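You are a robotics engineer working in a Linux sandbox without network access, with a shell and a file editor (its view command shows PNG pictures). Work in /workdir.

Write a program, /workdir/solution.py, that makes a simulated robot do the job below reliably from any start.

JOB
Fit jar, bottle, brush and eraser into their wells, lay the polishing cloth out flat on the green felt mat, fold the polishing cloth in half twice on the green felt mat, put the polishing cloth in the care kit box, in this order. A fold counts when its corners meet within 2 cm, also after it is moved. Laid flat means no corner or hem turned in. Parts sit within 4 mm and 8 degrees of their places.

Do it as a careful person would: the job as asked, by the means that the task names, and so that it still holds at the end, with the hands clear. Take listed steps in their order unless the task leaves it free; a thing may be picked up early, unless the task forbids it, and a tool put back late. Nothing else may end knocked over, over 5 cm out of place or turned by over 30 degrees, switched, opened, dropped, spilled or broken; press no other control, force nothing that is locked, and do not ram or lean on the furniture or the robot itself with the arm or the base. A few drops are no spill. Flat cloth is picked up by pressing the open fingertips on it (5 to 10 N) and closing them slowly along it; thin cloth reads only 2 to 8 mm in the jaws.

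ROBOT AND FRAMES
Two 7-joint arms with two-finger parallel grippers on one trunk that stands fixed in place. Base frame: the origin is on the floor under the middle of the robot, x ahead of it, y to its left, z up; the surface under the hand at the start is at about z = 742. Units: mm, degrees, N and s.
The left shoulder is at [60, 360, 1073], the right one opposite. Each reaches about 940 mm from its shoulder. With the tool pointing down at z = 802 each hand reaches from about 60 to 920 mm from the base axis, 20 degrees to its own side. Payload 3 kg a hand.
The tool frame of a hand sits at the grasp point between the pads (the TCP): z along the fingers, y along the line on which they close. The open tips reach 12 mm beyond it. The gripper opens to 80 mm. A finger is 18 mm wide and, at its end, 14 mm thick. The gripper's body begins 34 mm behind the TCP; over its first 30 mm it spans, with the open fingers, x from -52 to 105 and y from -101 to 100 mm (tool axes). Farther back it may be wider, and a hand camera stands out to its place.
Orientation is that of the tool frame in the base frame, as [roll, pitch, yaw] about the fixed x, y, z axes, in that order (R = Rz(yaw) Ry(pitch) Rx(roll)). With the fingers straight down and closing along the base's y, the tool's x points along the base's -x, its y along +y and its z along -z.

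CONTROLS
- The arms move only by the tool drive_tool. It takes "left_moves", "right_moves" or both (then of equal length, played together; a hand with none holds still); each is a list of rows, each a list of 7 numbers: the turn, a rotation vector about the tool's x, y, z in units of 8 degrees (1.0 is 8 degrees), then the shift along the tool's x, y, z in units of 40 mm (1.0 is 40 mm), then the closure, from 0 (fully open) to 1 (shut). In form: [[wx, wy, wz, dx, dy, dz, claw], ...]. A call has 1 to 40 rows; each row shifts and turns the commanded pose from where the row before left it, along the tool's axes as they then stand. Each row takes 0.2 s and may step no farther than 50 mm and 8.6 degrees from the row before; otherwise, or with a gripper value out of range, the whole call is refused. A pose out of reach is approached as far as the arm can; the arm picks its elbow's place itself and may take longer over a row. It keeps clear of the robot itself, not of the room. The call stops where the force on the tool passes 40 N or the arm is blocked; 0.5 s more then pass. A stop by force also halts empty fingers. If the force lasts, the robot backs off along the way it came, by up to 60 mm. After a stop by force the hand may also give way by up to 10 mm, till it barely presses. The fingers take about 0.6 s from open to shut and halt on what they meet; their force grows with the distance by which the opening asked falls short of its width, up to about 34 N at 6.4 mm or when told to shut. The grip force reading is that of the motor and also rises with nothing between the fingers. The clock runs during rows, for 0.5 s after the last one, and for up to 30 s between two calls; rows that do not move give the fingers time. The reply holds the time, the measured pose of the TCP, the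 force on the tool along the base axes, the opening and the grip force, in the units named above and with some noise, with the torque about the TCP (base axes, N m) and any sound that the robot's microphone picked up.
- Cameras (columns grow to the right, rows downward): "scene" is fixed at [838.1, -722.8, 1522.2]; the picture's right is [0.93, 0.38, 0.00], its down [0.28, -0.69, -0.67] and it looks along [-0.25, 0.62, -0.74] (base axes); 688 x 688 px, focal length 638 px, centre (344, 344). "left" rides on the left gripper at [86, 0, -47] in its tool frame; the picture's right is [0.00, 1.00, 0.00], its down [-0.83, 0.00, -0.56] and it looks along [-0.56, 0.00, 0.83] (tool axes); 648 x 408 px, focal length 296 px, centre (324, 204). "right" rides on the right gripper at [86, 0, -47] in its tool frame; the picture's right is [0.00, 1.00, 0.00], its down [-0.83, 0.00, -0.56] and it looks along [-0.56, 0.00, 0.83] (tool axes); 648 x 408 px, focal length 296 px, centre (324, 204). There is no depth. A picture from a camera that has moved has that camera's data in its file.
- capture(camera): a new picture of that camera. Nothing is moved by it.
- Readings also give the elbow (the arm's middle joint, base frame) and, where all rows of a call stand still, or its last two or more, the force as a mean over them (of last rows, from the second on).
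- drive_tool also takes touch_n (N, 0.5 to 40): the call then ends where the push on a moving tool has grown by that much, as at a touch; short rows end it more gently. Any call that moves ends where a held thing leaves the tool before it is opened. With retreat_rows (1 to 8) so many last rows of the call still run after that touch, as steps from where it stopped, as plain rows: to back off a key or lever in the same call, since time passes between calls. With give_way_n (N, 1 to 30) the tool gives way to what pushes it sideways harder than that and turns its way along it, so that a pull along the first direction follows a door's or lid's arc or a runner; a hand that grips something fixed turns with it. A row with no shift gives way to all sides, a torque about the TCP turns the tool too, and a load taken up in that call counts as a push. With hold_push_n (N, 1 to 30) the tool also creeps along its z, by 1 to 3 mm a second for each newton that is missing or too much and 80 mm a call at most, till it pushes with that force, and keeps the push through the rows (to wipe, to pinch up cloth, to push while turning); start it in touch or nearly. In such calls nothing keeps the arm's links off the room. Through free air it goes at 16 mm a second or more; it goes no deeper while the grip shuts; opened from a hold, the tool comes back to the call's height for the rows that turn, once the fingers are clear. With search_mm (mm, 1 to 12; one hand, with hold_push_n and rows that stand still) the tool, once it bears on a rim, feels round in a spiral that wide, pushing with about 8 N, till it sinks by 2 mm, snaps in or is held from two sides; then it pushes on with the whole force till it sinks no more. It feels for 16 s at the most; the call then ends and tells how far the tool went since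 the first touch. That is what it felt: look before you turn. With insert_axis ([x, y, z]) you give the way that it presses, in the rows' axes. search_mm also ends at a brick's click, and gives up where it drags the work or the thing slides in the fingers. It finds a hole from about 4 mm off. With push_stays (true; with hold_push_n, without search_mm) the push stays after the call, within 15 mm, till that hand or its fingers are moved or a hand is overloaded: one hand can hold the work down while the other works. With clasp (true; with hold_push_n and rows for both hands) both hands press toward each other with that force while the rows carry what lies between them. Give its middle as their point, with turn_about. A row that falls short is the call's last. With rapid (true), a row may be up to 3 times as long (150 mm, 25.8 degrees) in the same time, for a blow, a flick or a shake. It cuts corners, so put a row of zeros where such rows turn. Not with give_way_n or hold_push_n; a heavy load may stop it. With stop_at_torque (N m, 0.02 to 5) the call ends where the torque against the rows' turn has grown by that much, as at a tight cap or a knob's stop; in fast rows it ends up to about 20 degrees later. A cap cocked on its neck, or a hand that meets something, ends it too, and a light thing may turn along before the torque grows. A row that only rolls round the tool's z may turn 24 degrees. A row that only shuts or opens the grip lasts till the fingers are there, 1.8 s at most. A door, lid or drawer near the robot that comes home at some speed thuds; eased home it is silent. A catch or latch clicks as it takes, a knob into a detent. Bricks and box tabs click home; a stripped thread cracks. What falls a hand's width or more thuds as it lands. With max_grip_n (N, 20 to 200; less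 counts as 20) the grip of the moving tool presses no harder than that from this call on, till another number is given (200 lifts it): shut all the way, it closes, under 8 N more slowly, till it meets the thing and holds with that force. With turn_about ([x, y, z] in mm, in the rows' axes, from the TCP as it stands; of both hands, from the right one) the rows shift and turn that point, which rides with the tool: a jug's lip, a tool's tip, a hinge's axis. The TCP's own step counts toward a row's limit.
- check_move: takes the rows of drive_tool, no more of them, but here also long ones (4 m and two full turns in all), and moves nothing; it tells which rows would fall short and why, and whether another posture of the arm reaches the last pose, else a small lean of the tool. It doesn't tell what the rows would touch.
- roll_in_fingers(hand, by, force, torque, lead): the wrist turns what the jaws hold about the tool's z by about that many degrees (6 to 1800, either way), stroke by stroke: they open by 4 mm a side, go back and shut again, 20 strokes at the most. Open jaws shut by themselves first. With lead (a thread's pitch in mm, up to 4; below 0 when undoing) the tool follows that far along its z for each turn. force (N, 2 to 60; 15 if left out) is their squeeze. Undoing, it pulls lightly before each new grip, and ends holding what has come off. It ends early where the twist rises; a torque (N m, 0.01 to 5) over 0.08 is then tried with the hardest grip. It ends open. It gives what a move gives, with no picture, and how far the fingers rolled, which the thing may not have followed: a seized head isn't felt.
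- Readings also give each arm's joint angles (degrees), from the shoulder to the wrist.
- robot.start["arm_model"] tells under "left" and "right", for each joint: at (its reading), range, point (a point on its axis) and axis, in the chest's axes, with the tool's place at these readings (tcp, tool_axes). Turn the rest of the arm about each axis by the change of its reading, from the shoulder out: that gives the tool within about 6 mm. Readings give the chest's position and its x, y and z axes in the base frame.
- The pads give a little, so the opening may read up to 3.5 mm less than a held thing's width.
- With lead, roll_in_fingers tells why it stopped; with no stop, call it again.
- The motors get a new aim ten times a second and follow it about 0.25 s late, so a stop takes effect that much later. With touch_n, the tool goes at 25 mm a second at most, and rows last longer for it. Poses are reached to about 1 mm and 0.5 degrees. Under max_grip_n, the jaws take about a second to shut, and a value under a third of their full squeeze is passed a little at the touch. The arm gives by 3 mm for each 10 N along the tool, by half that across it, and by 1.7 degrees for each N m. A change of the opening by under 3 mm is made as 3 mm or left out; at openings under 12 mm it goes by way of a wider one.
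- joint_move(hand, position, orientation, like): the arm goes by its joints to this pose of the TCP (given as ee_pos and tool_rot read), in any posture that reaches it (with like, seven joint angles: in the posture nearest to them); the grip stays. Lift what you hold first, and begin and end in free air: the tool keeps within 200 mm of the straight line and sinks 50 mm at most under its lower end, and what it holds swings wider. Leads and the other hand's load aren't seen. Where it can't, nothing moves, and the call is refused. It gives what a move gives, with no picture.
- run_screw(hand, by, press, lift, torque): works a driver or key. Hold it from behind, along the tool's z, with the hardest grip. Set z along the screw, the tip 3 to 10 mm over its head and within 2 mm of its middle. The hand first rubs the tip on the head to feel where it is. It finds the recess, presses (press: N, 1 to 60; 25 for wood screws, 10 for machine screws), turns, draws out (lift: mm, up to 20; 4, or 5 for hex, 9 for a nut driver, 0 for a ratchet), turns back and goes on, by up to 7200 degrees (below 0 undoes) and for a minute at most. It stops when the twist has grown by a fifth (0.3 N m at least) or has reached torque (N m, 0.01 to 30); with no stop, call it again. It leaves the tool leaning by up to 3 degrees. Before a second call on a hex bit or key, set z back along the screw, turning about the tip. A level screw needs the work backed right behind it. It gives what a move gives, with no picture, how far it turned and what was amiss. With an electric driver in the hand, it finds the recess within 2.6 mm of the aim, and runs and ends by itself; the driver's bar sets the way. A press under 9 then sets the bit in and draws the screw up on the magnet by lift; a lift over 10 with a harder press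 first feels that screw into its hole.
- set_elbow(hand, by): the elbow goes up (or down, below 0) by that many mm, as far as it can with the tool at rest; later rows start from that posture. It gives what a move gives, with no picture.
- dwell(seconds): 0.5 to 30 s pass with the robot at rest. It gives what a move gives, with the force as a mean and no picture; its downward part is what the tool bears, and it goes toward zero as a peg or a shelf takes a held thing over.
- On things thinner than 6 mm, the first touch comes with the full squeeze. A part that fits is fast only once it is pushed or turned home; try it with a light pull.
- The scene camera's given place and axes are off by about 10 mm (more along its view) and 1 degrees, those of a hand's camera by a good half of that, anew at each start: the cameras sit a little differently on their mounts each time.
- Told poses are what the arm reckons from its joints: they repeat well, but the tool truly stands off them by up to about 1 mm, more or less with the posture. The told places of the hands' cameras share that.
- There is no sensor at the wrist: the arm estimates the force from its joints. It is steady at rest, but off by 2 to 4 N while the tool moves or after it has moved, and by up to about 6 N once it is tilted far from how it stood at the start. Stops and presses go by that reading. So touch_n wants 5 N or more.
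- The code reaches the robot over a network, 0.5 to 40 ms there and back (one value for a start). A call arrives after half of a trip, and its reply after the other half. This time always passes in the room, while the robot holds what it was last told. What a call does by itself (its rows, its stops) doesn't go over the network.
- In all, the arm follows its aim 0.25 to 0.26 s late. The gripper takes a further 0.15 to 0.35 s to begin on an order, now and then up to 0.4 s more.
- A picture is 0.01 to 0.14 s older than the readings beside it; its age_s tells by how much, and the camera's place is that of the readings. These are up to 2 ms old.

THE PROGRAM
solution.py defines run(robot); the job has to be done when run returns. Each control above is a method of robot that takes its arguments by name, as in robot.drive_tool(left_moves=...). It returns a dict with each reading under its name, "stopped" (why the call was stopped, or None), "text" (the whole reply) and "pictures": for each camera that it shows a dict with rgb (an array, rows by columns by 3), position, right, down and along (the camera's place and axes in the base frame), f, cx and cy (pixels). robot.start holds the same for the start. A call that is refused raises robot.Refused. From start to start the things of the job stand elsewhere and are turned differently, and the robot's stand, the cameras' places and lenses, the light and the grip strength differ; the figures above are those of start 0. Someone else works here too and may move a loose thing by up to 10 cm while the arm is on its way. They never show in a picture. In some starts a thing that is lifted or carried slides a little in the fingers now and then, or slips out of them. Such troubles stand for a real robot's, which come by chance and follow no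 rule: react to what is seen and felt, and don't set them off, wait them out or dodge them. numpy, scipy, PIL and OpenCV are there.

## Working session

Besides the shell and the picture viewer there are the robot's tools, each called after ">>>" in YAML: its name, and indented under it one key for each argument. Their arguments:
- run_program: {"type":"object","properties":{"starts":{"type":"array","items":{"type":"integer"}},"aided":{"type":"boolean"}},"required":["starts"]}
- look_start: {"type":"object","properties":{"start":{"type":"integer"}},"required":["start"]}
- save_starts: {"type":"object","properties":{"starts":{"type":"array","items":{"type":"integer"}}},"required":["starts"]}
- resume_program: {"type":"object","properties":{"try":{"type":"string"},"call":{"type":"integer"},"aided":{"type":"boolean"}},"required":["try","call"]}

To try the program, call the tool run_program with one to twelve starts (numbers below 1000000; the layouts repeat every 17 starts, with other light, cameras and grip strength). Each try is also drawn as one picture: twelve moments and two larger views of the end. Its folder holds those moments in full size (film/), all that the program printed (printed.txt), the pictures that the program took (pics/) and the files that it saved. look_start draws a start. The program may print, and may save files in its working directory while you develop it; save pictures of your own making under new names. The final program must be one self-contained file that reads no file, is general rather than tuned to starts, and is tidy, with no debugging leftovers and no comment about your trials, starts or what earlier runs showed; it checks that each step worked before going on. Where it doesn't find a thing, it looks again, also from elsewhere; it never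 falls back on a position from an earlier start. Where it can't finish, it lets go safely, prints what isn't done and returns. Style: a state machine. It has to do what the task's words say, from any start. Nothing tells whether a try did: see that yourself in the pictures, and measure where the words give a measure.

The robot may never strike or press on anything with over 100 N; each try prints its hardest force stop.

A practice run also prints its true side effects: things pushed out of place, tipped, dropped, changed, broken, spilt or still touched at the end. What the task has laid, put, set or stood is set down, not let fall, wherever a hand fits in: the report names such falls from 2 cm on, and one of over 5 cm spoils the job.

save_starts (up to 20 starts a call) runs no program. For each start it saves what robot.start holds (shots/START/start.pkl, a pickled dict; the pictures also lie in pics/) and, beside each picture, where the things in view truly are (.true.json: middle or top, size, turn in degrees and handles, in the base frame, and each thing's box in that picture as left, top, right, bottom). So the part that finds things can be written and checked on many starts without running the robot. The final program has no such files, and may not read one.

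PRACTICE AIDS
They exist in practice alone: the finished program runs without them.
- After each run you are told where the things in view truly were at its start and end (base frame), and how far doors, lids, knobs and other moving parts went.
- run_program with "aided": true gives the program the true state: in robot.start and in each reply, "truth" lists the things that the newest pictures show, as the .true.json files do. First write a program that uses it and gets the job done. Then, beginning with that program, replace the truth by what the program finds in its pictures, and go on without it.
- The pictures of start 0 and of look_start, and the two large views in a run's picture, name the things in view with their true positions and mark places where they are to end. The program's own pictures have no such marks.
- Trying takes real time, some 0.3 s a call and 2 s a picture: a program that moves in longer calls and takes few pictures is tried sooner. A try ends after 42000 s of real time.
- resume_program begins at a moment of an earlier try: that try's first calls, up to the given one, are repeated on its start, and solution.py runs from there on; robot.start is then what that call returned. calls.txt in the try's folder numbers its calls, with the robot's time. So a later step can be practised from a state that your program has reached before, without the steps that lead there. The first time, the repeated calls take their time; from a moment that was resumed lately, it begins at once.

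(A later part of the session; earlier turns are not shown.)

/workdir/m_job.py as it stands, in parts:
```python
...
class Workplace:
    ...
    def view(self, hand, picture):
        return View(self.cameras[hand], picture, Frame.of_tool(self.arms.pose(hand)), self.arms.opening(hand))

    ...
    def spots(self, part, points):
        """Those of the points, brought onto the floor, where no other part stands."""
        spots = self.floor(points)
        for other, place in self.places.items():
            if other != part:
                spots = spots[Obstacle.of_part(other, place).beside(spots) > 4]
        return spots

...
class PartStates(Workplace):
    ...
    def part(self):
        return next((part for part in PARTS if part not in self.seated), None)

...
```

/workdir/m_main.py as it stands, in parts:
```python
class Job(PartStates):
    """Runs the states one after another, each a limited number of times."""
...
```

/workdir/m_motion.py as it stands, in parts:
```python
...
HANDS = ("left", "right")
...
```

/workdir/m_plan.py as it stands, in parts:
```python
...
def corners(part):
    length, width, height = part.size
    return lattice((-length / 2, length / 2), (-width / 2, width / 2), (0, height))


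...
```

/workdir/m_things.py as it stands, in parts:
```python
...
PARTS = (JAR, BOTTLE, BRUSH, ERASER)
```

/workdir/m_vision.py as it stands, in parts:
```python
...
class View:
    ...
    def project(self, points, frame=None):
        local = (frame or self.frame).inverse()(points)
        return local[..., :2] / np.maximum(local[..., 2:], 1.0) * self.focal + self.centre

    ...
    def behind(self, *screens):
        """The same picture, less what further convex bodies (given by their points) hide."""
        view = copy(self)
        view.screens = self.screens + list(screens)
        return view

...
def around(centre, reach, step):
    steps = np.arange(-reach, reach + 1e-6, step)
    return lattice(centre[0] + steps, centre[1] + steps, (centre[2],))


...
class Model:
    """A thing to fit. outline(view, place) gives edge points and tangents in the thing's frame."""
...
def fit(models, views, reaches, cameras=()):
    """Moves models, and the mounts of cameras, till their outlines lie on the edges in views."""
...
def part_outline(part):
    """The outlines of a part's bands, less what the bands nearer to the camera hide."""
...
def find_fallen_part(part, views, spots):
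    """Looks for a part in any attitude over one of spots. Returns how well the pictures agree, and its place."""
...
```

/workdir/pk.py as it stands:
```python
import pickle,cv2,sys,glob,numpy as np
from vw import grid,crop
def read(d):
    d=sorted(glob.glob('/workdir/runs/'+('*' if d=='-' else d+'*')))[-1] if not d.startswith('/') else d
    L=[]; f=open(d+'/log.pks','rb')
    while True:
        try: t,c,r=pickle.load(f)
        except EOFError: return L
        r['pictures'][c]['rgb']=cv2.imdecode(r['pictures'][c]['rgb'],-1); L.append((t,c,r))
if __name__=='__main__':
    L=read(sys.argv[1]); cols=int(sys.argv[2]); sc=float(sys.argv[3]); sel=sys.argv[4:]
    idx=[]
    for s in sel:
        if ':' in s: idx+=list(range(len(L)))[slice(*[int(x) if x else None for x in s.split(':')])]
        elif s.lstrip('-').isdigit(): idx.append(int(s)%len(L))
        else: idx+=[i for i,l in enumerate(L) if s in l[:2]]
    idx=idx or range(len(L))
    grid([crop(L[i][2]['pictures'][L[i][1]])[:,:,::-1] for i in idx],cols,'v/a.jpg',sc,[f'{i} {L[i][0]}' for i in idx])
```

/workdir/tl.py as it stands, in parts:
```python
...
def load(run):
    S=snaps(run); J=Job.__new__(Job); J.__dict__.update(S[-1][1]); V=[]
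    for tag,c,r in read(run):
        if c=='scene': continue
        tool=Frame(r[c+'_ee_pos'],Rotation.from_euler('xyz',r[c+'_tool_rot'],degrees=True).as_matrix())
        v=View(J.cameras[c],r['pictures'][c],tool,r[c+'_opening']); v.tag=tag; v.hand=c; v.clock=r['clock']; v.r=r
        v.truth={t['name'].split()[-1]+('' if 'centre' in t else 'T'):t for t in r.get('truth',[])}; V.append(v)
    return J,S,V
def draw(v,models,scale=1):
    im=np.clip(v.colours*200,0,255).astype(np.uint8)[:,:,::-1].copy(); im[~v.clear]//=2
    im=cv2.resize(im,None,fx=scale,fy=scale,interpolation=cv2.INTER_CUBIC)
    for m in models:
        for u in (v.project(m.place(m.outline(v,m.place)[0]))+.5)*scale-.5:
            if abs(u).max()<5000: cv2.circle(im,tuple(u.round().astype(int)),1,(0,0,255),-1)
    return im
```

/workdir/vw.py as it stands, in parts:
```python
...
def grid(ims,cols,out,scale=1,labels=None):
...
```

>>> run_program:
  starts: [8,9,18,19,21,22,23,24,27,28,29,32]
  aided: true

```text
start 8: the program ran to its end; ended at 176 s after 139 calls; force stops 0; side effects: none; picture: runs/056_start8/film.png
truly, at the start (base frame, mm): shoe cream jar middle [708.0, 9.0, 763.0], turned -91.0 degrees; sole wash bottle middle [650.0, 121.0, 788.0], turned -131.0 degrees; polish brush middle [580.0, 39.0, 760.0], turned 120.0 degrees; suede eraser middle [791.0, -45.0, 758.0], turned 76.0 degrees; polishing cloth middle [785.0, 337.0, 753.0], its own corners [[663.0, 399.0, 744.0], [617.0, 274.0, 743.0], [902.0, 307.0, 743.0], [945.0, 412.0, 750.0]], 39% lying open; green felt mat top [760.0, 35.0, 742.0], turned 90.0 degrees; care kit box top [666.0, -270.0, 746.0], turned -90.0 degrees; care kit box middle [705.0, -270.0, 755.0], turned -90.0 degrees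; number one cube middle [630.0, 590.0, 754.0], turned -96.0 degrees; harbour style block middle [692.0, 595.0, 754.0], turned -87.0 degrees
truly, at the end (base frame, mm): shoe cream jar middle [809.0, -207.0, 771.0], turned -58.0 degrees; sole wash bottle middle [809.0, -263.0, 796.0], turned -131.0 degrees; polish brush middle [825.0, -329.0, 768.0], turned 90.0 degrees; suede eraser middle [786.0, -331.0, 766.0], turned 90.0 degrees; polishing cloth middle [785.0, 337.0, 753.0], its own corners [[663.0, 399.0, 744.0], [617.0, 274.0, 743.0], [902.0, 307.0, 743.0], [945.0, 412.0, 750.0]], 39% lying open; green felt mat top [760.0, 35.0, 742.0], turned 90.0 degrees; care kit box top [667.0, -271.0, 746.0], turned -90.0 degrees; number one cube middle [630.0, 590.0, 754.0], turned -96.0 degrees; harbour style block middle [692.0, 595.0, 754.0], turned -87.0 degrees; dune style block middle [630.0, 680.0, 754.0], turned -90.0 degrees; care kit box middle [706.0, -272.0, 755.0], turned -90.0 degrees
survey choose_part search_part choose_part take_part carry_part insert_part carry_part insert_part carry_part stand_part let_go choose_part inspect_part choose_part take_part carry_part insert_part let_go choose_part take_part carry_part insert_part let_go choose_part take_part carry_part insert_part let_go choose_part take_part carry_part insert_part insert_part insert_part let_go choose_part study_cloth

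start 9: the program ran to its end; ended at 188 s after 145 calls; force stops 0; side effects: none; picture: runs/056_start9/film.png
truly, at the start (base frame, mm): shoe cream jar middle [517.0, 17.0, 763.0], turned 84.0 degrees; sole wash bottle middle [618.0, -121.0, 788.0], turned 137.0 degrees; polish brush middle [494.0, -106.0, 760.0], turned -112.0 degrees; suede eraser middle [749.0, -63.0, 758.0], turned -33.0 degrees; polishing cloth middle [725.0, 167.0, 753.0], its own corners [[631.0, 265.0, 744.0], [546.0, 163.0, 743.0], [826.0, 99.0, 743.0], [900.0, 189.0, 748.0]], 39% lying open; green felt mat top [710.0, -115.0, 742.0], turned 90.0 degrees; care kit box top [616.0, -420.0, 746.0], turned -90.0 degrees; care kit box middle [655.0, -420.0, 755.0], turned -90.0 degrees; number one cube middle [580.0, 440.0, 754.0], turned -96.0 degrees; harbour style block middle [642.0, 445.0, 754.0], turned -87.0 degrees; dune style block middle [580.0, 530.0, 754.0], turned -90.0 degrees; sale header middle [780.0, 460.0, 781.0], turned -90.0 degrees; number zero cube middle [642.0, 530.0, 754.0], turned -82.0 degrees; header rack middle [780.0, 460.0, 750.0], turned -90.0 degrees; meadow style block middle [704.0, 530.0, 754.0], turned -88.0 degrees
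truly, at the end (base frame, mm): shoe cream jar middle [757.0, -354.0, 771.0], turned 90.0 degrees; sole wash bottle middle [758.0, -411.0, 796.0], turned 137.0 degrees; polish brush middle [774.0, -477.0, 768.0], turned -90.0 degrees; suede eraser middle [736.0, -478.0, 766.0], turned -90.0 degrees; polishing cloth middle [725.0, 167.0, 753.0], its own corners [[631.0, 265.0, 744.0], [546.0, 163.0, 743.0], [826.0, 99.0, 743.0], [900.0, 189.0, 748.0]], 39% lying open; green felt mat top [710.0, -115.0, 742.0], turned 90.0 degrees; care kit box top [616.0, -420.0, 746.0], turned -90.0 degrees; number one cube middle [580.0, 440.0, 754.0], turned -96.0 degrees; dune style block middle [580.0, 530.0, 754.0], turned -90.0 degrees; harbour style block middle [642.0, 445.0, 754.0], turned -87.0 degrees; number zero cube middle [642.0, 530.0, 754.0], turned -82.0 degrees; care kit box middle [655.0, -420.0, 755.0], turned -90.0 degrees; meadow style block middle [704.0, 530.0, 754.0], turned -88.0 degrees; sale header middle [780.0, 460.0, 781.0], turned -90.0 degrees; header rack middle [780.0, 460.0, 750.0], turned -90.0 degrees
survey choose_part take_part carry_part let_go choose_part inspect_part choose_part search_part choose_part take_part carry_part insert_part let_go choose_part take_part carry_part insert_part let_go choose_part take_part carry_part insert_part let_go choose_part take_part carry_part insert_part let_go choose_part inspect_part choose_part search_part choose_part take_part Stopped: no hand can take the eraser

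start 18: the program ran to its end; ended at 269 s after 201 calls; force stops 0; side effects: none; picture: runs/056_start18/film.png
truly, at the start (base frame, mm): shoe cream jar middle [771.0, 137.0, 763.0], turned 8.0 degrees; sole wash bottle middle [644.0, 92.0, 788.0], turned 176.0 degrees; polish brush middle [727.0, -63.0, 760.0], turned -42.0 degrees; suede eraser middle [636.0, -26.0, 758.0], turned 113.0 degrees; polishing cloth middle [732.0, 289.0, 753.0], its own corners [[635.0, 385.0, 744.0], [553.0, 282.0, 743.0], [834.0, 224.0, 743.0], [907.0, 314.0, 749.0]], 39% lying open; green felt mat top [710.0, 35.0, 742.0], turned 90.0 degrees; care kit box top [616.0, -270.0, 746.0], turned -90.0 degrees; care kit box middle [655.0, -270.0, 755.0], turned -90.0 degrees
truly, at the end (base frame, mm): shoe cream jar middle [757.0, -204.0, 771.0], turned -6.0 degrees; sole wash bottle middle [757.0, -261.0, 796.0], turned 176.0 degrees; polish brush middle [774.0, -328.0, 768.0], turned -90.0 degrees; suede eraser middle [736.0, -327.0, 766.0], turned 90.0 degrees; polishing cloth middle [732.0, 289.0, 753.0], its own corners [[635.0, 385.0, 744.0], [553.0, 282.0, 743.0], [834.0, 224.0, 743.0], [907.0, 314.0, 749.0]], 39% lying open; green felt mat top [710.0, 35.0, 742.0], turned 90.0 degrees; care kit box top [616.0, -270.0, 746.0], turned -90.0 degrees; care kit box middle [655.0, -270.0, 755.0], turned -90.0 degrees; number one cube middle [580.0, 590.0, 754.0], turned -96.0 degrees; harbour style block middle [642.0, 595.0, 754.0], turned -87.0 degrees; dune style block middle [580.0, 680.0, 754.0], turned -90.0 degrees; meadow style block middle [704.0, 680.0, 754.0], turned -88.0 degrees
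survey choose_part search_part choose_part take_part carry_part stand_part let_go choose_part inspect_part choose_part take_part carry_part stand_part let_go choose_part inspect_part choose_part take_part carry_part stand_part let_go choose_part inspect_part choose_part take_part carry_part stand_part let_go choose_part inspect_part choose_part take_part carry_part insert_part let_go choose_part take_part carry_part insert_part let_go choose_part take_part carry_part insert_part let_go choose_part take_part carry_part insert_part let_go choose_part study_cloth

start 19: the program ran to its end; ended at 147 s after 116 calls; force stops 0; side effects: none; picture: runs/056_start19/film.png
truly, at the start (base frame, mm): shoe cream jar middle [651.0, -90.0, 763.0], turned 116.0 degrees; sole wash bottle middle [700.0, 81.0, 788.0], turned -176.0 degrees; polish brush middle [536.0, -148.0, 760.0], turned -88.0 degrees; suede eraser middle [670.0, -206.0, 758.0], turned -46.0 degrees; polishing cloth middle [694.0, 240.0, 753.0], its own corners [[586.0, 324.0, 744.0], [517.0, 210.0, 743.0], [804.0, 189.0, 743.0], [865.0, 286.0, 746.0]], 40% lying open; green felt mat top [710.0, -65.0, 742.0], turned 90.0 degrees; care kit box top [616.0, -370.0, 746.0], turned -90.0 degrees; care kit box middle [655.0, -370.0, 755.0], turned -90.0 degrees; number one cube middle [580.0, 490.0, 754.0], turned -96.0 degrees; harbour style block middle [642.0, 495.0, 754.0], turned -87.0 degrees; sale header middle [780.0, 510.0, 781.0], turned -90.0 degrees
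truly, at the end (base frame, mm): shoe cream jar middle [758.0, -304.0, 771.0], turned 116.0 degrees; sole wash bottle middle [758.0, -361.0, 796.0], turned -176.0 degrees; polish brush middle [773.0, -428.0, 768.0], turned -90.0 degrees; suede eraser middle [735.0, -428.0, 766.0], turned 90.0 degrees; polishing cloth middle [694.0, 240.0, 753.0], its own corners [[586.0, 324.0, 744.0], [517.0, 210.0, 743.0], [804.0, 189.0, 743.0], [865.0, 286.0, 746.0]], 40% lying open; green felt mat top [710.0, -65.0, 742.0], turned 90.0 degrees; care kit box top [617.0, -370.0, 746.0], turned -90.0 degrees; number one cube middle [580.0, 490.0, 754.0], turned -96.0 degrees; dune style block middle [580.0, 580.0, 754.0], turned -90.0 degrees; harbour style block middle [642.0, 495.0, 754.0], turned -87.0 degrees; number zero cube middle [642.0, 580.0, 754.0], turned -82.0 degrees; care kit box middle [656.0, -370.0, 755.0], turned -90.0 degrees; meadow style block middle [704.0, 580.0, 754.0], turned -88.0 degrees; sale header middle [780.0, 510.0, 781.0], turned -90.0 degrees; header rack middle [780.0, 510.0, 750.0], turned -90.0 degrees
survey choose_part take_part carry_part insert_part let_go choose_part take_part carry_part insert_part insert_part let_go choose_part take_part carry_part insert_part let_go choose_part take_part carry_part insert_part let_go choose_part study_cloth

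start 21: the program ran to its end; ended at 139 s after 104 calls; force stops 0; side effects: none; picture: runs/056_start21/film.png
truly, at the start (base frame, mm): shoe cream jar middle [575.0, 49.0, 763.0], turned 173.0 degrees; sole wash bottle middle [753.0, 34.0, 788.0], turned 107.0 degrees; polish brush middle [727.0, -106.0, 760.0], turned 113.0 degrees; suede eraser middle [575.0, -182.0, 758.0], turned 45.0 degrees; polishing cloth middle [705.0, 215.0, 753.0], its own corners [[593.0, 294.0, 744.0], [530.0, 177.0, 743.0], [818.0, 170.0, 743.0], [873.0, 269.0, 750.0]], 38% lying open; green felt mat top [710.0, -65.0, 742.0], turned 90.0 degrees; care kit box top [616.0, -370.0, 746.0], turned -90.0 degrees; care kit box middle [655.0, -370.0, 755.0], turned -90.0 degrees; number one cube middle [580.0, 490.0, 754.0], turned -96.0 degrees; harbour style block middle [642.0, 495.0, 754.0], turned -87.0 degrees
truly, at the end (base frame, mm): shoe cream jar middle [757.0, -304.0, 771.0], turned 173.0 degrees; sole wash bottle middle [757.0, -361.0, 796.0], turned 108.0 degrees; polish brush middle [773.0, -428.0, 768.0], turned 90.0 degrees; suede eraser middle [736.0, -427.0, 766.0], turned 90.0 degrees; polishing cloth middle [705.0, 215.0, 753.0], its own corners [[593.0, 294.0, 744.0], [530.0, 177.0, 743.0], [818.0, 170.0, 743.0], [873.0, 269.0, 750.0]], 38% lying open; green felt mat top [710.0, -65.0, 742.0], turned 90.0 degrees; care kit box top [616.0, -370.0, 746.0], turned -90.0 degrees; number one cube middle [580.0, 490.0, 754.0], turned -96.0 degrees; dune style block middle [580.0, 580.0, 754.0], turned -90.0 degrees; harbour style block middle [642.0, 495.0, 754.0], turned -87.0 degrees; care kit box middle [655.0, -370.0, 755.0],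 turned -90.0 degrees; meadow style block middle [704.0, 580.0, 754.0], turned -88.0 degrees; sale header middle [780.0, 510.0, 781.0], turned -90.0 degrees; header rack middle [780.0, 510.0, 750.0], turned -90.0 degrees
survey choose_part take_part carry_part insert_part let_go choose_part take_part carry_part insert_part let_go choose_part take_part carry_part insert_part let_go choose_part take_part carry_part insert_part insert_part let_go choose_part study_cloth

start 22: the program ran to its end; ended at 176 s after 122 calls; force stops 0; side effects: none; picture: runs/056_start22/film.png
truly, at the start (base frame, mm): shoe cream jar middle [588.0, 87.0, 763.0], turned 40.0 degrees; sole wash bottle middle [768.0, -9.0, 788.0], turned -25.0 degrees; polish brush middle [497.0, -53.0, 760.0], turned 88.0 degrees; suede eraser middle [638.0, 172.0, 758.0], turned -173.0 degrees; polishing cloth middle [704.0, 322.0, 753.0], its own corners [[604.0, 415.0, 744.0], [526.0, 306.0, 743.0], [809.0, 261.0, 743.0], [877.0, 353.0, 747.0]], 39% lying open; green felt mat top [710.0, 35.0, 742.0], turned 90.0 degrees; care kit box top [616.0, -270.0, 746.0], turned -90.0 degrees; care kit box middle [655.0, -270.0, 755.0], turned -90.0 degrees; number one cube middle [580.0, 590.0, 754.0], turned -96.0 degrees; harbour style block middle [642.0, 595.0, 754.0], turned -87.0 degrees
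truly, at the end (base frame, mm): shoe cream jar middle [588.0, 87.0, 763.0], turned 40.0 degrees; sole wash bottle middle [768.0, -9.0, 788.0], turned -25.0 degrees; polish brush middle [497.0, -53.0, 760.0], turned 88.0 degrees; suede eraser middle [638.0, 172.0, 758.0], turned -173.0 degrees; polishing cloth middle [704.0, 322.0, 753.0], its own corners [[604.0, 415.0, 744.0], [526.0, 306.0, 743.0], [809.0, 261.0, 743.0], [877.0, 353.0, 747.0]], 39% lying open; green felt mat top [710.0, 35.0, 742.0], turned 90.0 degrees; care kit box top [616.0, -270.0, 746.0], turned -90.0 degrees; care kit box middle [655.0, -270.0, 755.0], turned -90.0 degrees
survey choose_part take_part choose_part inspect_part choose_part search_part choose_part take_part choose_part inspect_part choose_part search_part choose_part take_part choose_part inspect_part choose_part search_part choose_part take_part choose_part inspect_part choose_part search_part choose_part take_part choose_part inspect_part Stopped: choose_part does not succeed

start 23: the program ran to its end; ended at 258 s after 195 calls; force stops 0; side effects: none; picture: runs/056_start23/film.png
truly, at the start (base frame, mm): shoe cream jar middle [612.0, 60.0, 763.0], turned 175.0 degrees; sole wash bottle middle [605.0, -69.0, 788.0], turned 27.0 degrees; polish brush middle [724.0, -10.0, 760.0], turned 103.0 degrees; suede eraser middle [579.0, -191.0, 758.0], turned 137.0 degrees; polishing cloth middle [695.0, 201.0, 753.0], its own corners [[602.0, 300.0, 744.0], [516.0, 198.0, 743.0], [795.0, 133.0, 743.0], [871.0, 219.0, 750.0]], 39% lying open; green felt mat top [710.0, -65.0, 742.0], turned 90.0 degrees; care kit box top [616.0, -370.0, 746.0], turned -90.0 degrees; care kit box middle [655.0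, -370.0, 755.0], turned -90.0 degrees; number one cube middle [580.0, 490.0, 754.0], turned -96.0 degrees
truly, at the end (base frame, mm): shoe cream jar middle [758.0, -303.0, 771.0], turned 179.0 degrees; sole wash bottle middle [758.0, -362.0, 796.0], turned 23.0 degrees; polish brush middle [705.0, -118.0, 760.0], turned 180.0 degrees; suede eraser middle [579.0, -191.0, 758.0], turned 137.0 degrees; polishing cloth middle [695.0, 201.0, 753.0], its own corners [[602.0, 300.0, 744.0], [516.0, 198.0, 743.0], [795.0, 133.0, 743.0], [871.0, 219.0, 750.0]], 39% lying open; green felt mat top [710.0, -65.0, 742.0], turned 90.0 degrees; care kit box top [616.0, -370.0, 746.0], turned -90.0 degrees; number one cube middle [580.0, 490.0, 754.0], turned -96.0 degrees; dune style block middle [580.0, 580.0, 754.0], turned -90.0 degrees; harbour style block middle [642.0, 495.0, 754.0], turned -87.0 degrees; number zero cube middle [642.0, 580.0, 754.0], turned -82.0 degrees; care kit box middle [655.0, -370.0, 755.0], turned -90.0 degrees; meadow style block middle [704.0, 580.0, 754.0], turned -88.0 degrees; sale header middle [780.0, 510.0, 781.0], turned -90.0 degrees; header rack middle [780.0, 510.0, 750.0], turned -90.0 degrees
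survey choose_part take_part carry_part insert_part let_go choose_part take_part carry_part insert_part let_go choose_part take_part carry_part let_go choose_part inspect_part choose_part take_part choose_part inspect_part choose_part take_part carry_part stand_part let_go choose_part inspect_part choose_part take_part carry_part stand_part let_go choose_part inspect_part choose_part take_part carry_part stand_part let_go choose_part inspect_part choose_part take_part choose_part inspect_part choose_part take_part choose_part inspect_part Stopped: choose_part does not succeed

start 24: the program ran to its end; ended at 134 s after 107 calls; force stops 0; side effects: none; picture: runs/056_start24/film.png
truly, at the start (base frame, mm): shoe cream jar middle [579.0, 15.0, 763.0], turned 118.0 degrees; sole wash bottle middle [666.0, -116.0, 788.0], turned -130.0 degrees; polish brush middle [592.0, -187.0, 760.0], turned 101.0 degrees; suede eraser middle [764.0, -23.0, 758.0], turned 144.0 degrees; polishing cloth middle [734.0, 223.0, 753.0], its own corners [[632.0, 314.0, 744.0], [555.0, 205.0, 743.0], [839.0, 164.0, 743.0], [907.0, 257.0, 749.0]], 39% lying open; green felt mat top [710.0, -65.0, 742.0], turned 90.0 degrees; care kit box top [616.0, -370.0, 746.0], turned -90.0 degrees; number one cube middle [580.0, 490.0, 754.0], turned -96.0 degrees; harbour style block middle [642.0, 495.0, 754.0], turned -87.0 degrees; sale header middle [780.0, 510.0, 781.0], turned -90.0 degrees; header rack middle [780.0, 510.0, 750.0], turned -90.0 degrees; number zero cube middle [642.0, 580.0, 754.0], turned -82.0 degrees; dune style block middle [580.0, 580.0, 754.0], turned -90.0 degrees; meadow style block middle [704.0, 580.0, 754.0], turned -88.0 degrees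; care kit box middle [655.0, -370.0, 755.0], turned -90.0 degrees
truly, at the end (base frame, mm): shoe cream jar middle [757.0, -303.0, 771.0], turned 118.0 degrees; sole wash bottle middle [758.0, -362.0, 796.0], turned -130.0 degrees; polish brush middle [774.0, -428.0, 768.0], turned 90.0 degrees; suede eraser middle [735.0, -427.0, 766.0], turned 90.0 degrees; polishing cloth middle [734.0, 223.0, 753.0], its own corners [[632.0, 314.0, 744.0], [555.0, 205.0, 743.0], [839.0, 164.0, 743.0], [907.0, 257.0, 749.0]], 39% lying open; green felt mat top [710.0, -65.0, 742.0], turned 90.0 degrees; care kit box top [617.0, -370.0, 746.0], turned -90.0 degrees; number one cube middle [580.0, 490.0, 754.0], turned -96.0 degrees; dune style block middle [580.0, 580.0, 754.0], turned -90.0 degrees; harbour style block middle [642.0, 495.0, 754.0], turned -87.0 degrees; number zero cube middle [642.0, 580.0, 754.0], turned -82.0 degrees; care kit box middle [656.0, -370.0, 755.0], turned -90.0 degrees; meadow style block middle [704.0, 580.0, 754.0], turned -88.0 degrees; sale header middle [780.0, 510.0, 781.0], turned -90.0 degrees; header rack middle [780.0, 510.0, 750.0], turned -90.0 degrees
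survey choose_part take_part carry_part insert_part let_go choose_part take_part carry_part insert_part let_go choose_part take_part carry_part insert_part let_go choose_part take_part carry_part insert_part let_go choose_part study_cloth

start 27: the program ran to its end; ended at 171 s after 139 calls; force stops 0; side effects: none; picture: runs/056_start27/film.png
truly, at the start (base frame, mm): shoe cream jar middle [737.0, -102.0, 763.0], turned 55.0 degrees; sole wash bottle middle [649.0, -152.0, 788.0], turned -33.0 degrees; polish brush middle [583.0, -143.0, 760.0], turned -86.0 degrees; suede eraser middle [587.0, -61.0, 758.0], turned -165.0 degrees; polishing cloth middle [727.0, 243.0, 753.0], its own corners [[623.0, 332.0, 744.0], [550.0, 220.0, 743.0], [834.0, 187.0, 743.0], [899.0, 280.0, 749.0]], 39% lying open; green felt mat top [710.0, -15.0, 742.0], turned 90.0 degrees; care kit box top [616.0, -320.0, 746.0], turned -90.0 degrees; care kit box middle [655.0, -320.0, 755.0], turned -90.0 degrees; harbour style block middle [642.0, 545.0, 754.0], turned -87.0 degrees; number one cube middle [580.0, 540.0, 754.0], turned -96.0 degrees; sale header middle [780.0, 560.0, 781.0], turned -90.0 degrees
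truly, at the end (base frame, mm): shoe cream jar middle [756.0, -254.0, 771.0], turned 54.0 degrees; sole wash bottle middle [756.0, -312.0, 796.0], turned -33.0 degrees; polish brush middle [774.0, -378.0, 768.0], turned -90.0 degrees; suede eraser middle [735.0, -378.0, 766.0], turned -90.0 degrees; polishing cloth middle [727.0, 243.0, 753.0], its own corners [[623.0, 332.0, 744.0], [550.0, 220.0, 743.0], [834.0, 187.0, 743.0], [899.0, 280.0, 749.0]], 39% lying open; green felt mat top [710.0, -15.0, 742.0], turned 90.0 degrees; care kit box top [616.0, -320.0, 746.0], turned -90.0 degrees; number one cube middle [580.0, 540.0, 754.0], turned -96.0 degrees; harbour style block middle [642.0, 545.0, 754.0], turned -87.0 degrees; dune style block middle [580.0, 630.0, 754.0], turned -90.0 degrees; care kit box middle [655.0, -320.0, 755.0], turned -90.0 degrees; number zero cube middle [642.0, 630.0, 754.0], turned -82.0 degrees; meadow style block middle [704.0, 630.0, 754.0], turned -88.0 degrees; sale header middle [780.0, 560.0, 781.0], turned -90.0 degrees
survey choose_part take_part carry_part insert_part let_go choose_part inspect_part choose_part take_part carry_part insert_part insert_part insert_part insert_part insert_part let_go choose_part take_part carry_part insert_part let_go choose_part take_part carry_part insert_part let_go choose_part study_cloth

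start 28: the program ran to its end; ended at 136 s after 103 calls; force stops 0; side effects: none; picture: runs/056_start28/film.png
truly, at the start (base frame, mm): shoe cream jar middle [764.0, -85.0, 763.0], turned 102.0 degrees; sole wash bottle middle [612.0, 65.0, 788.0], turned -176.0 degrees; polish brush middle [702.0, -8.0, 760.0], turned -34.0 degrees; suede eraser middle [555.0, 120.0, 758.0], turned -164.0 degrees; polishing cloth middle [719.0, 317.0, 753.0], its own corners [[605.0, 392.0, 744.0], [543.0, 277.0, 743.0], [832.0, 273.0, 743.0], [885.0, 377.0, 748.0]], 39% lying open; green felt mat top [710.0, 35.0, 742.0], turned 90.0 degrees; care kit box top [616.0, -270.0, 746.0], turned -90.0 degrees; care kit box middle [655.0, -270.0, 755.0], turned -90.0 degrees
truly, at the end (base frame, mm): shoe cream jar middle [757.0, -204.0, 771.0], turned 101.0 degrees; sole wash bottle middle [758.0, -261.0, 796.0], turned -176.0 degrees; polish brush middle [773.0, -328.0, 768.0], turned -90.0 degrees; suede eraser middle [736.0, -327.0, 766.0], turned -90.0 degrees; polishing cloth middle [719.0, 317.0, 753.0], its own corners [[605.0, 392.0, 744.0], [543.0, 277.0, 743.0], [832.0, 273.0, 743.0], [885.0, 377.0, 748.0]], 39% lying open; green felt mat top [710.0, 35.0, 742.0], turned 90.0 degrees; care kit box top [617.0, -270.0, 746.0], turned -90.0 degrees; number one cube middle [580.0, 590.0, 754.0], turned -96.0 degrees; harbour style block middle [642.0, 595.0, 754.0], turned -87.0 degrees; dune style block middle [580.0, 680.0, 754.0], turned -90.0 degrees; care kit box middle [656.0, -270.0, 755.0], turned -90.0 degrees
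survey choose_part take_part carry_part insert_part let_go choose_part take_part carry_part insert_part let_go choose_part take_part carry_part insert_part let_go choose_part take_part carry_part insert_part let_go choose_part study_cloth

start 29: the program ran to its end; ended at 140 s after 109 calls; force stops 0; side effects: none; picture: runs/056_start29/film.png
truly, at the start (base frame, mm): shoe cream jar middle [666.0, 25.0, 763.0], turned -87.0 degrees; sole wash bottle middle [520.0, -205.0, 788.0], turned 9.0 degrees; polish brush middle [651.0, -115.0, 760.0], turned 160.0 degrees; suede eraser middle [566.0, -117.0, 758.0], turned -175.0 degrees; polishing cloth middle [714.0, 209.0, 753.0], its own corners [[621.0, 310.0, 744.0], [534.0, 209.0, 743.0], [813.0, 140.0, 743.0], [889.0, 227.0, 749.0]], 39% lying open; green felt mat top [710.0, -65.0, 742.0], turned 90.0 degrees; care kit box top [616.0, -370.0, 746.0], turned -90.0 degrees; care kit box middle [655.0, -370.0, 755.0], turned -90.0 degrees; number one cube middle [580.0, 490.0, 754.0], turned -96.0 degrees; harbour style block middle [642.0, 495.0, 754.0], turned -87.0 degrees
truly, at the end (base frame, mm): shoe cream jar middle [757.0, -305.0, 771.0], turned -88.0 degrees; sole wash bottle middle [757.0, -361.0, 796.0], turned 9.0 degrees; polish brush middle [773.0, -428.0, 768.0], turned -90.0 degrees; suede eraser middle [736.0, -428.0, 766.0], turned -90.0 degrees; polishing cloth middle [714.0, 209.0, 753.0], its own corners [[621.0, 310.0, 744.0], [534.0, 209.0, 743.0], [813.0, 140.0, 743.0], [889.0, 227.0, 749.0]], 39% lying open; green felt mat top [710.0, -65.0, 742.0], turned 90.0 degrees; care kit box top [616.0, -370.0, 746.0], turned -90.0 degrees; number one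 cube middle [580.0, 490.0, 754.0], turned -96.0 degrees; dune style block middle [580.0, 580.0, 754.0], turned -90.0 degrees; harbour style block middle [642.0, 495.0, 754.0], turned -87.0 degrees; care kit box middle [655.0, -370.0, 755.0], turned -90.0 degrees; meadow style block middle [704.0, 580.0, 754.0], turned -88.0 degrees; sale header middle [780.0, 510.0, 781.0], turned -90.0 degrees; header rack middle [780.0, 510.0, 750.0], turned -90.0 degrees
survey choose_part take_part carry_part insert_part let_go choose_part take_part carry_part insert_part let_go choose_part take_part carry_part insert_part let_go choose_part take_part carry_part insert_part let_go choose_part study_cloth

start 32: the program ran to its end; ended at 141 s after 109 calls; force stops 0; side effects: none; picture: runs/056_start32/film.png
truly, at the start (base frame, mm): shoe cream jar middle [718.0, -70.0, 763.0], turned -51.0 degrees; sole wash bottle middle [577.0, 77.0, 788.0], turned -21.0 degrees; polish brush middle [578.0, -12.0, 760.0], turned -5.0 degrees; suede eraser middle [709.0, 53.0, 758.0], turned -177.0 degrees; polishing cloth middle [725.0, 266.0, 753.0], its own corners [[624.0, 358.0, 744.0], [546.0, 250.0, 743.0], [830.0, 207.0, 743.0], [899.0, 296.0, 750.0]], 39% lying open; green felt mat top [710.0, 35.0, 742.0], turned 90.0 degrees; care kit box top [616.0, -270.0, 746.0], turned -90.0 degrees; care kit box middle [655.0, -270.0, 755.0], turned -90.0 degrees; number one cube middle [580.0, 590.0, 754.0], turned -96.0 degrees; harbour style block middle [642.0, 595.0, 754.0], turned -87.0 degrees
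truly, at the end (base frame, mm): shoe cream jar middle [757.0, -204.0, 771.0], turned -51.0 degrees; sole wash bottle middle [758.0, -261.0, 796.0], turned -21.0 degrees; polish brush middle [775.0, -328.0, 768.0], turned 90.0 degrees; suede eraser middle [735.0, -328.0, 766.0], turned 90.0 degrees; polishing cloth middle [725.0, 266.0, 753.0], its own corners [[624.0, 358.0, 744.0], [546.0, 250.0, 743.0], [830.0, 207.0, 743.0], [899.0, 296.0, 750.0]], 39% lying open; green felt mat top [710.0, 35.0, 742.0], turned 90.0 degrees; care kit box top [616.0, -270.0, 746.0], turned -90.0 degrees; number one cube middle [580.0, 590.0, 754.0], turned -96.0 degrees; harbour style block middle [642.0, 595.0, 754.0], turned -87.0 degrees; dune style block middle [580.0, 680.0, 754.0], turned -90.0 degrees; care kit box middle [655.0, -270.0, 755.0], turned -90.0 degrees; number zero cube middle [642.0, 680.0, 754.0], turned -82.0 degrees
survey choose_part take_part carry_part insert_part let_go choose_part take_part carry_part insert_part let_go choose_part take_part carry_part insert_part let_go choose_part take_part carry_part insert_part insert_part let_go choose_part study_cloth
```

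```bash
cd /workdir; cat > t5.py <<'E'
from tl import *
ims=[];labs=[]
for run in sorted(glob.glob('/workdir/runs/%s*'%sys.argv[1])):
    J,S,V=load(run); done=set()
    for k,(n,s) in enumerate(S):
        if n!='inspect_part': continue
        K=Job.__new__(Job); K.__dict__.update(s); part,hint=list(K.hints.items())[-1]
        if (part,)+tuple(hint[:2]//30) in done: continue
        done.add((part,)+tuple(hint[:2]//30))
        views=[v for v in V if v.tag==n and v.clock>s['arms'].reading['clock']][:3]
        if len(views)<3: continue
        views = [view.behind(*[place(corners(other)) for other, place in K.places.items()]) for view in views]
        t=time.time(); score, place = find_fallen_part(part, views, K.spots(part, around(hint, 130, 6))); tr=[v.truth.get(part.name) for v in views if part.name in v.truth]; tr=tr[0] if tr else dict(centre=[0,0,0],tilt=-1,yaw=0)
        print(run[-7:],part.name,'score %.2f'%score,end=' ')
        if place:
            print(place(part.middle)-tr['centre'],'tilt %.0f'%place.tilt,end=' ')
            model = Model(place, part_outline(part), (5, 5, 5, 8, 8, 0 if part.round else 8)); fit([model], views, (5, 3, 2, 1))
            print('fit %.2f'%model.support,model.place(part.middle)-tr['centre'],'tilt %.1f'%model.place.tilt,'true',tr['tilt'],'%.1fs'%(time.time()-t))
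            for v in views:
                u=v.project(hint).astype(int); x=np.clip(u[0]-75,0,648-150); y=np.clip(u[1]-75,0,408-150)
                ims.append(draw(v,[model],2)[2*y:2*y+300,2*x:2*x+300]); labs.append(run[-7:])
grid(ims,6,'v/a.jpg',1,labs)
E
python3 t5.py 056
```

```text
start18 jar score 0.97 [-0.6 -3.4  9.5] tilt 10 fit 0.73 [ 1.8 -2.   0.4] tilt 7.2 true 0 1.5s
start22 jar score 0.56 [20.2 -5.2  1.1] tilt 31 fit 0.37 [19.8 -4.4 -2.7] tilt 24.0 true 0 1.7s
start23 brush score 0.97 [-4.9 -3.6  2.6] tilt 28 fit 0.74 [-3.3  0.2  1.5] tilt 13.0 true 0 2.9s
start23 brush score 0.99 [-5.3 -1.8  0.1] tilt 46 fit 0.63 [-5.7 -0.9  7.2] tilt 36.4 true 0 3.0s
start23 brush score 1.00 [-1.2 -7.8  0.1] tilt 59 fit 0.70 [-0.5 -4.4  4.6] tilt 37.8 true 0 2.9s
start23 brush score 1.00 [ 0.1 -9.1  3.1] tilt 51 fit 0.67 [ 0.1 -5.9  6.7] tilt 40.4 true 0 3.0s
start27 jar score 0.95 [ 0.8 -3.   5.5] tilt 10 fit 0.89 [ 1.1 -0.2 -0.1] tilt 4.5 true 0 1.6s
_start8 jar score 0.98 [0.9 0.3 7.5] tilt 6 fit 0.79 [ 0.6  1.3 -1.4] tilt 4.9 true 0 1.8s
_start9 jar score 0.98 [141.  134.   18.5] tilt 150 fit 0.28 [141.  133.6  19.3] tilt 145.2 true 0 2.2s
_start9 eraser score 1.00 [ 0.  -0.9 15.7] tilt 134 fit 0.53 [-1.4  2.5  4.2] tilt 129.9 true 0 1.9s
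```

View /workdir/v/a.jpg

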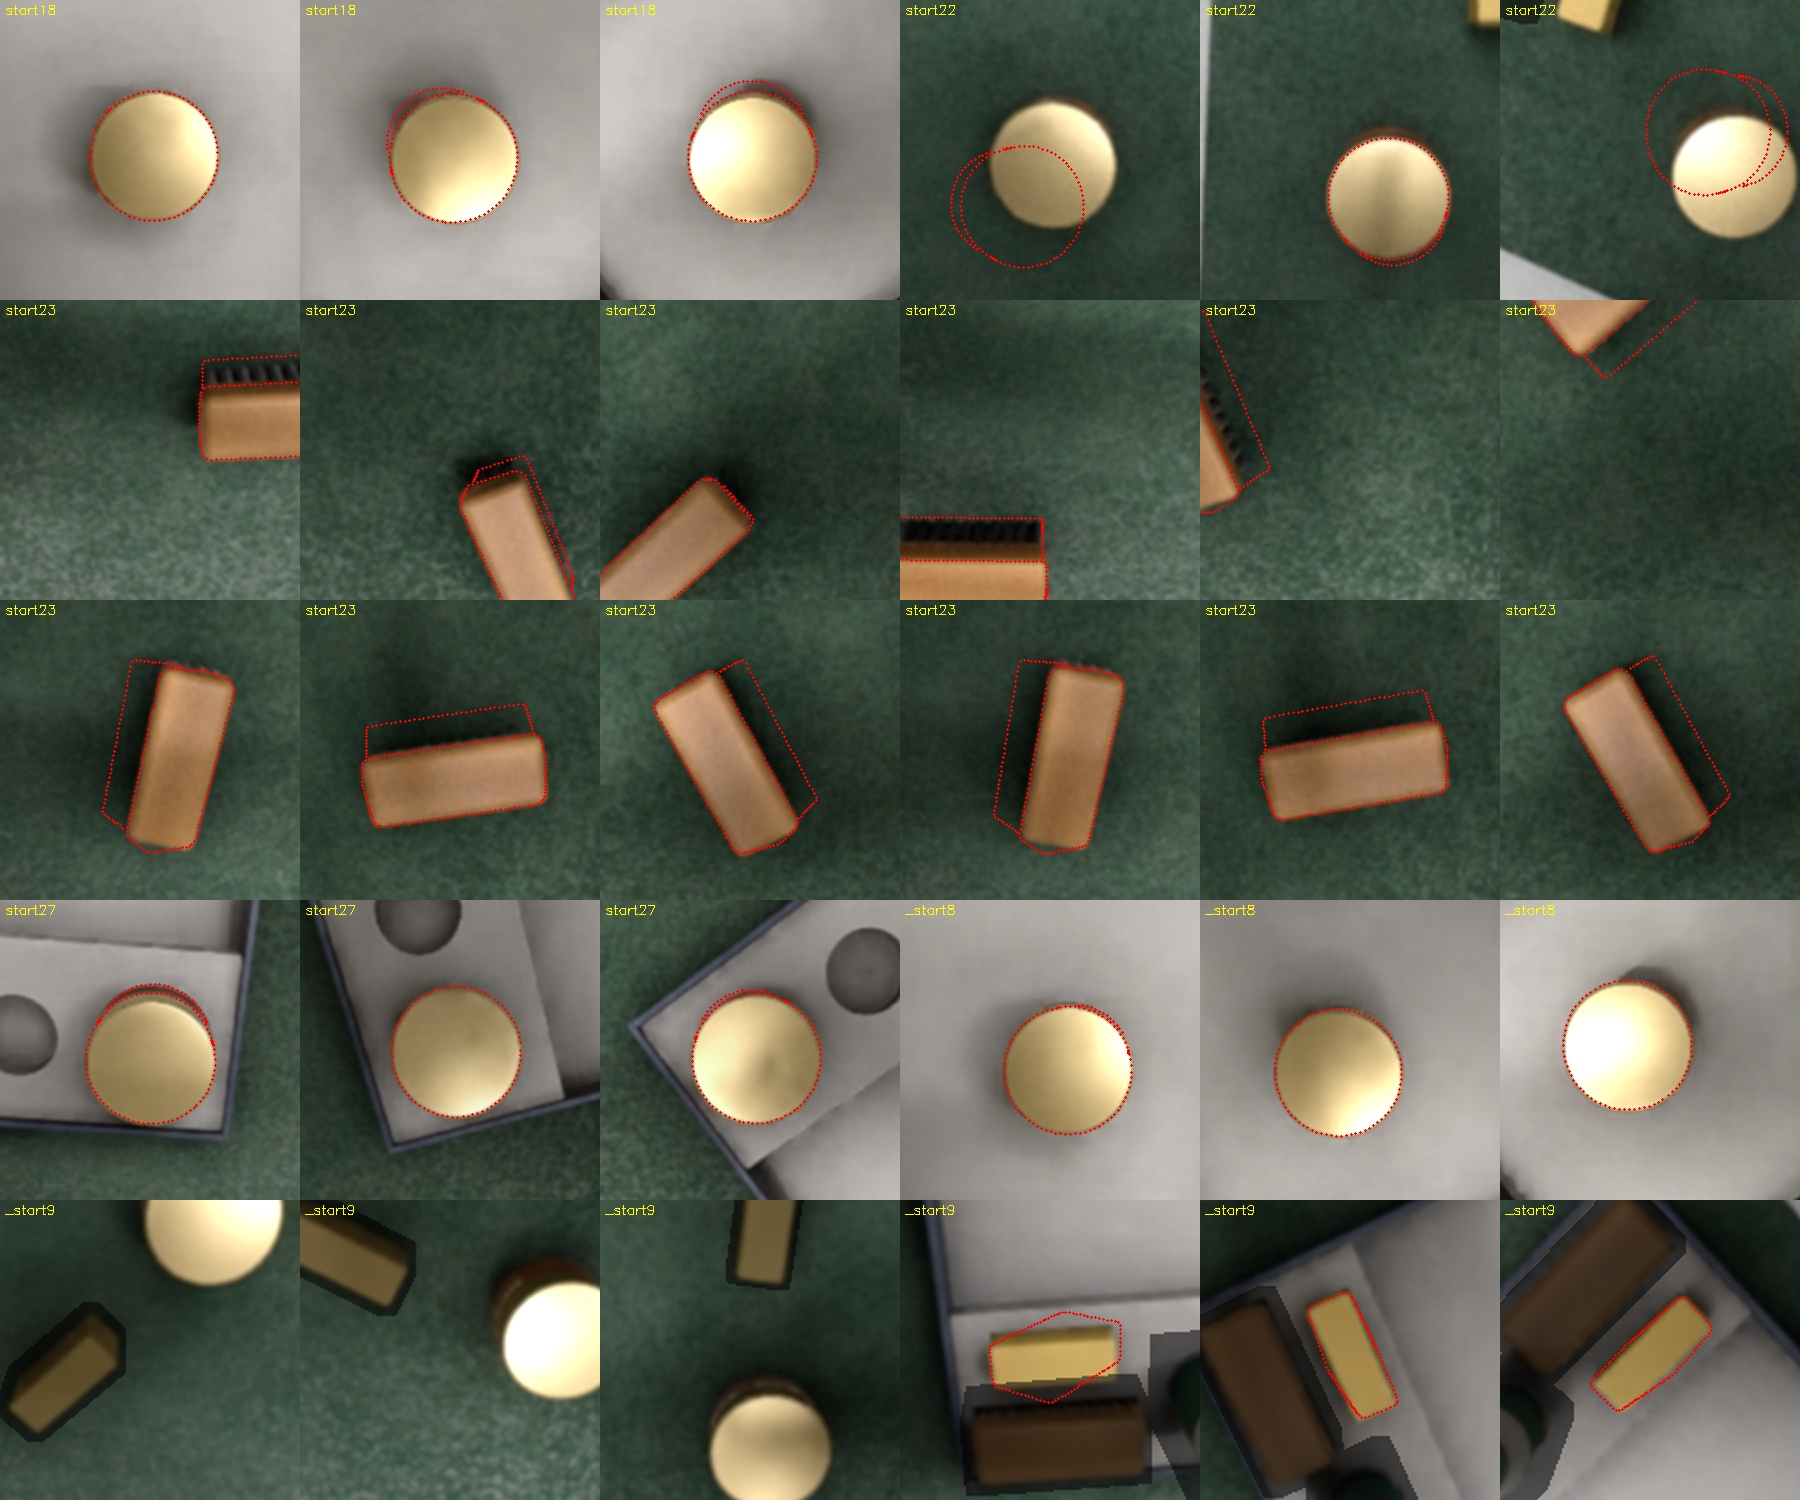

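```bash
cd /workdir && cat > t6.py <<'E'
from tl import *
for run in sorted(glob.glob('/workdir/runs/056*')):
    J,S,V=load(run); s=S[1][1]
    print(run[-7:],[(s['cameras'][h].mount.origin,Rotation.from_matrix(s['cameras'][h].mount.axes).as_rotvec(degrees=True)) for h in HANDS],s['mat'].origin,'%.1f'%s['mat'].yaw,[p.name for p in PARTS if p not in s['places']])
J,S,V=load('056_start22'); m=Model(J.mat,mat_outline,())
grid([draw(v,[m]) for v in V[:12] if v.hand=='left'],3,'v/a.jpg',.9)
E
python3 t6.py; grep -v truth runs/056_start22/trace.txt | head -40 | cut -c1-250
```

```text
start18 [(array([2.2, 2.5, 3.5]), array([ 0.4, -0.5,  0. ])), (array([-4.9, -1.5, -4.5]), array([-0.2, -0.1, -0.4]))] [710.4  35.2 742. ] -0.0 ['bottle']
start19 [(array([-2.6,  9.9,  2.2]), array([0.2, 0.6, 0.4])), (array([-2.8,  1.5,  7.7]), array([-0.5,  0.2, -0.2]))] [710.1 -65.3 742. ] -0.1 []
start21 [(array([3.8, 2.7, 0.1]), array([-0.2,  0.2,  0.3])), (array([2.8, 0.5, 4.6]), array([ 0.2, -0.2,  0.1]))] [709.8 -64.4 742. ] 0.0 []
start22 [(array([17.3, -7.4, -4.2]), array([-0.6, -0.4,  0.2])), (array([17.9, -1. , -2.2]), array([0. , 0.1, 0.3]))] [710.1  52.  742. ] 0.0 []
start23 [(array([-1. , -2.6,  1. ]), array([-0.4, -0.6,  0.4])), (array([-1.3, -0.5,  3.3]), array([ 0.6, -0.3, -0.2]))] [709.7 -64.2 742. ] -0.1 []
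start24 [(array([ 4.5, -1.7, -7.1]), array([ 0.4,  0.1, -0.1])), (array([1.8, 0.6, 6.6]), array([ 0.2, -0.1, -0. ]))] [710.3 -64.3 742. ] -0.2 []
start27 [(array([ -0.7,   3.5, -11.8]), array([-0.2,  0.2, -0.3])), (array([ 3.2,  4.1, -7. ]), array([ 0.2,  0.4, -0.1]))] [710.2 -15.1 742. ] 0.0 []
start28 [(array([ 3.2, -0.8, -1.5]), array([ 0.1, -0.1,  0.6])), (array([-1.1, -3.6, -3.8]), array([-0.2,  0.5,  0.7]))] [710.2  35.5 742. ] -0.0 []
start29 [(array([-3.9,  4. ,  1.9]), array([-0.1,  0.4,  0.4])), (array([ -2.5,  -2.2, -13.6]), array([ 0.4, -0.1,  0.3]))] [709.7 -64.4 742. ] 0.1 []
start32 [(array([0.1, 2.5, 4.1]), array([0.3, 0.4, 0. ])), (array([ 1.7, -7.2,  0.8]), array([-0. , -0.3, -0.1]))] [709.7  36.  742. ] 0.1 []
_start8 [(array([2.7, 6.7, 4.8]), array([ 0.1, -0.2, -0.1])), (array([ 5.3,  2.9, -2.9]), array([ 0.2, -0.1,  0.3]))] [759.8  34.7 742. ] 0.0 ['bottle']
_start9 [(array([ 2.3,  0.7, -1.6]), array([ 0.4,  0.4, -0.2])), (array([-11.1,  -4.2,  -6.3]), array([-0.4, -0.4, -0.5]))] [ 709.9 -114.5  742. ] -0.0 []
== survey jar (after call 0)
#1 t=1.3 real 2 n=1   | l [533.9, 334.0, 1049.9] [180.0, 0.0, 180.0] F[-0.1, -0.1, 0.1] o80.1 g0 | r [640.8, -169.8, 1018.2] [-180.0, -0.1, 180.0] F[-0.1, -0.2, 0.1] o80.1 g0
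#2 t=2.8 real 3 n=5   | l [616.6, 199.8, 1029.3] [179.7, -20.1, 179.8] F[0.5, 0.4, -1.5] o80.1 g0 | r [616.1, -220.4, 1029.9] [-179.8, -20.0, 180.0] F[0.5, 0.2, -1.0] o80.1 g0
#3 pic 0 left survey
#4 pic 1 right survey
#5 t=3.6 real 1 n=1   | l [616.3, 199.9, 1029.7] [179.7, -19.9, 179.9] F[1.2, -1.5, -0.8] o80.1 g0 | r [616.1, -219.8, 1030.1] [-179.8, -20.0, -179.9] F[0.8, -0.1, -1.0] o80.1 g0
#6 t=4.9 real 2 n=4   | l [736.1, 200.6, 1029.7] [-179.8, -10.2, -179.9] F[0.9, 0.4, -0.5] o80.1 g0 | r [736.6, -220.6, 1029.3] [179.7, -10.2, 179.9] F[0.3, -0.4, -1.2] o80.1 g0
#7 pic 2 left survey
#8 pic 3 right survey
#9 t=7.0 real 4 n=1   | l [736.0, 201.0, 1030.1] [-179.7, -10.1, -179.8] F[1.2, 0.9, -1.1] o80.1 g0 | r [736.1, -220.6, 1029.7] [179.7, -10.1, 179.9] F[-0.4, -0.6, -0.5] o80.1 g0
#10 t=10.2 real 8 n=13   | l [670.8, 303.0, 959.8] [179.9, -20.0, 90.0] F[3.8, -1.1, 0.3] o80.1 g0 | r [761.2, -256.7, 899.6] [-180.0, -9.9, 179.8] F[-0.2, -0.1, -0.1] o80.1 g0
#11 pic 4 left survey
#12 pic 5 right survey
#13 t=11.0 real 1 n=1   | l [670.9, 302.9, 959.6] [180.0, -20.0, 90.1] F[3.7, -1.0, 0.2] o80.1 g0 | r [761.2, -256.6, 899.7] [-180.0, -9.9, 179.8] F[-0.3, -0.2, -0.1] o80.1 g0
#14 t=13.9 real 6 n=12   | l [705.0, 326.2, 931.0] [179.7, -20.0, 159.9] F[0.5, -1.2, 1.3] o80.1 g0 | r [755.4, -214.9, 889.7] [-179.8, -20.2, -99.7] F[0.7, -0.6, 0.1] o80.1 g0
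#15 pic 6 left survey
#16 pic 7 right survey
#17 t=14.7 real 2 n=1   | l [704.9, 326.2, 930.9] [179.7, -20.0, 159.8] F[0.5, -1.4, 1.1] o80.1 g0 | r [755.4, -215.0, 889.6] [-179.8, -20.2, -99.8] F[0.7, -0.6, 0.0] o80.1 g0
#18 t=17.4 real 6 n=11   | l [691.4, 363.6, 959.7] [179.9, -20.1, -129.8] F[1.2, -0.8, -1.9] o80.1 g0 | r [710.2, -239.1, 901.0] [180.0, -19.7, -25.1] F[0.0, -0.4, -0.3] o80.1 g0
#19 pic 8 left survey
#20 pic 9 right survey
   cpu 9.4
== choose_part jar (after call 20)
   cpu 0.0
== take_part jar (after call 20)
#21 t=26.5 real 13 n=1   | l [691.4, 363.7, 959.7] [179.9, -20.1, -129.9] F[1.4, -1.0, -2.0] o80.1 g0
#22 t=28.8 real 5 n=8   | l [430.5, 419.6, 999.4] [-179.6, 0.1, -179.9] F[1.9, 0.6, -2.0] o80.1 g0
#23 t=29.5 real 1 n=1   | r [710.4, -239.0, 900.8] [180.0, -19.7, -25.2] F[-0.1, -0.1, 0.4] o80.1 g0
#24 t=33.0 real 7 n=15   | r [587.8, 103.8, 888.3] [-179.9, -0.2, -134.9] F[-0.6, 0.2, -0.1] o72.0 g0
#25 pic 10 right take_part
#26 t=34.4 real 4 n=4   | r [587.8, 104.1, 811.1] [-179.9, -0.2, -134.8] F[-0.1, -0.8, -0.4] o72.0 g0
#27 pic 11 right take_part
   cpu 0.8
== choose_part jar (after call 27)
   cpu 0.0
== inspect_part jar (after call 27)
#28 t=35.8 real 4 n=4   | r [588.1, 104.0, 888.6] [-179.9, 0.0, -134.9] F[0.9, 0.3, -1.0] o72.0 g0
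#29 t=39.1 real 7 n=14   | r [429.3, -440.2, 999.8] [179.9, 0.4, -179.8] F[-0.1, -0.1, -0.5] o80.1 g0
#30 t=39.8 real 2 n=1   | l [430.3, 419.4, 999.2] [-179.6, 0.1, -179.8] F[1.4, 0.9, -0.5] o80.1 g0
#31 t=42.3 real 5 n=10   | l [622.6, 96.6, 938.7] [179.8, -19.9, 167.3] F[4.3, 0.9, -1.5] o80.1 g0
```

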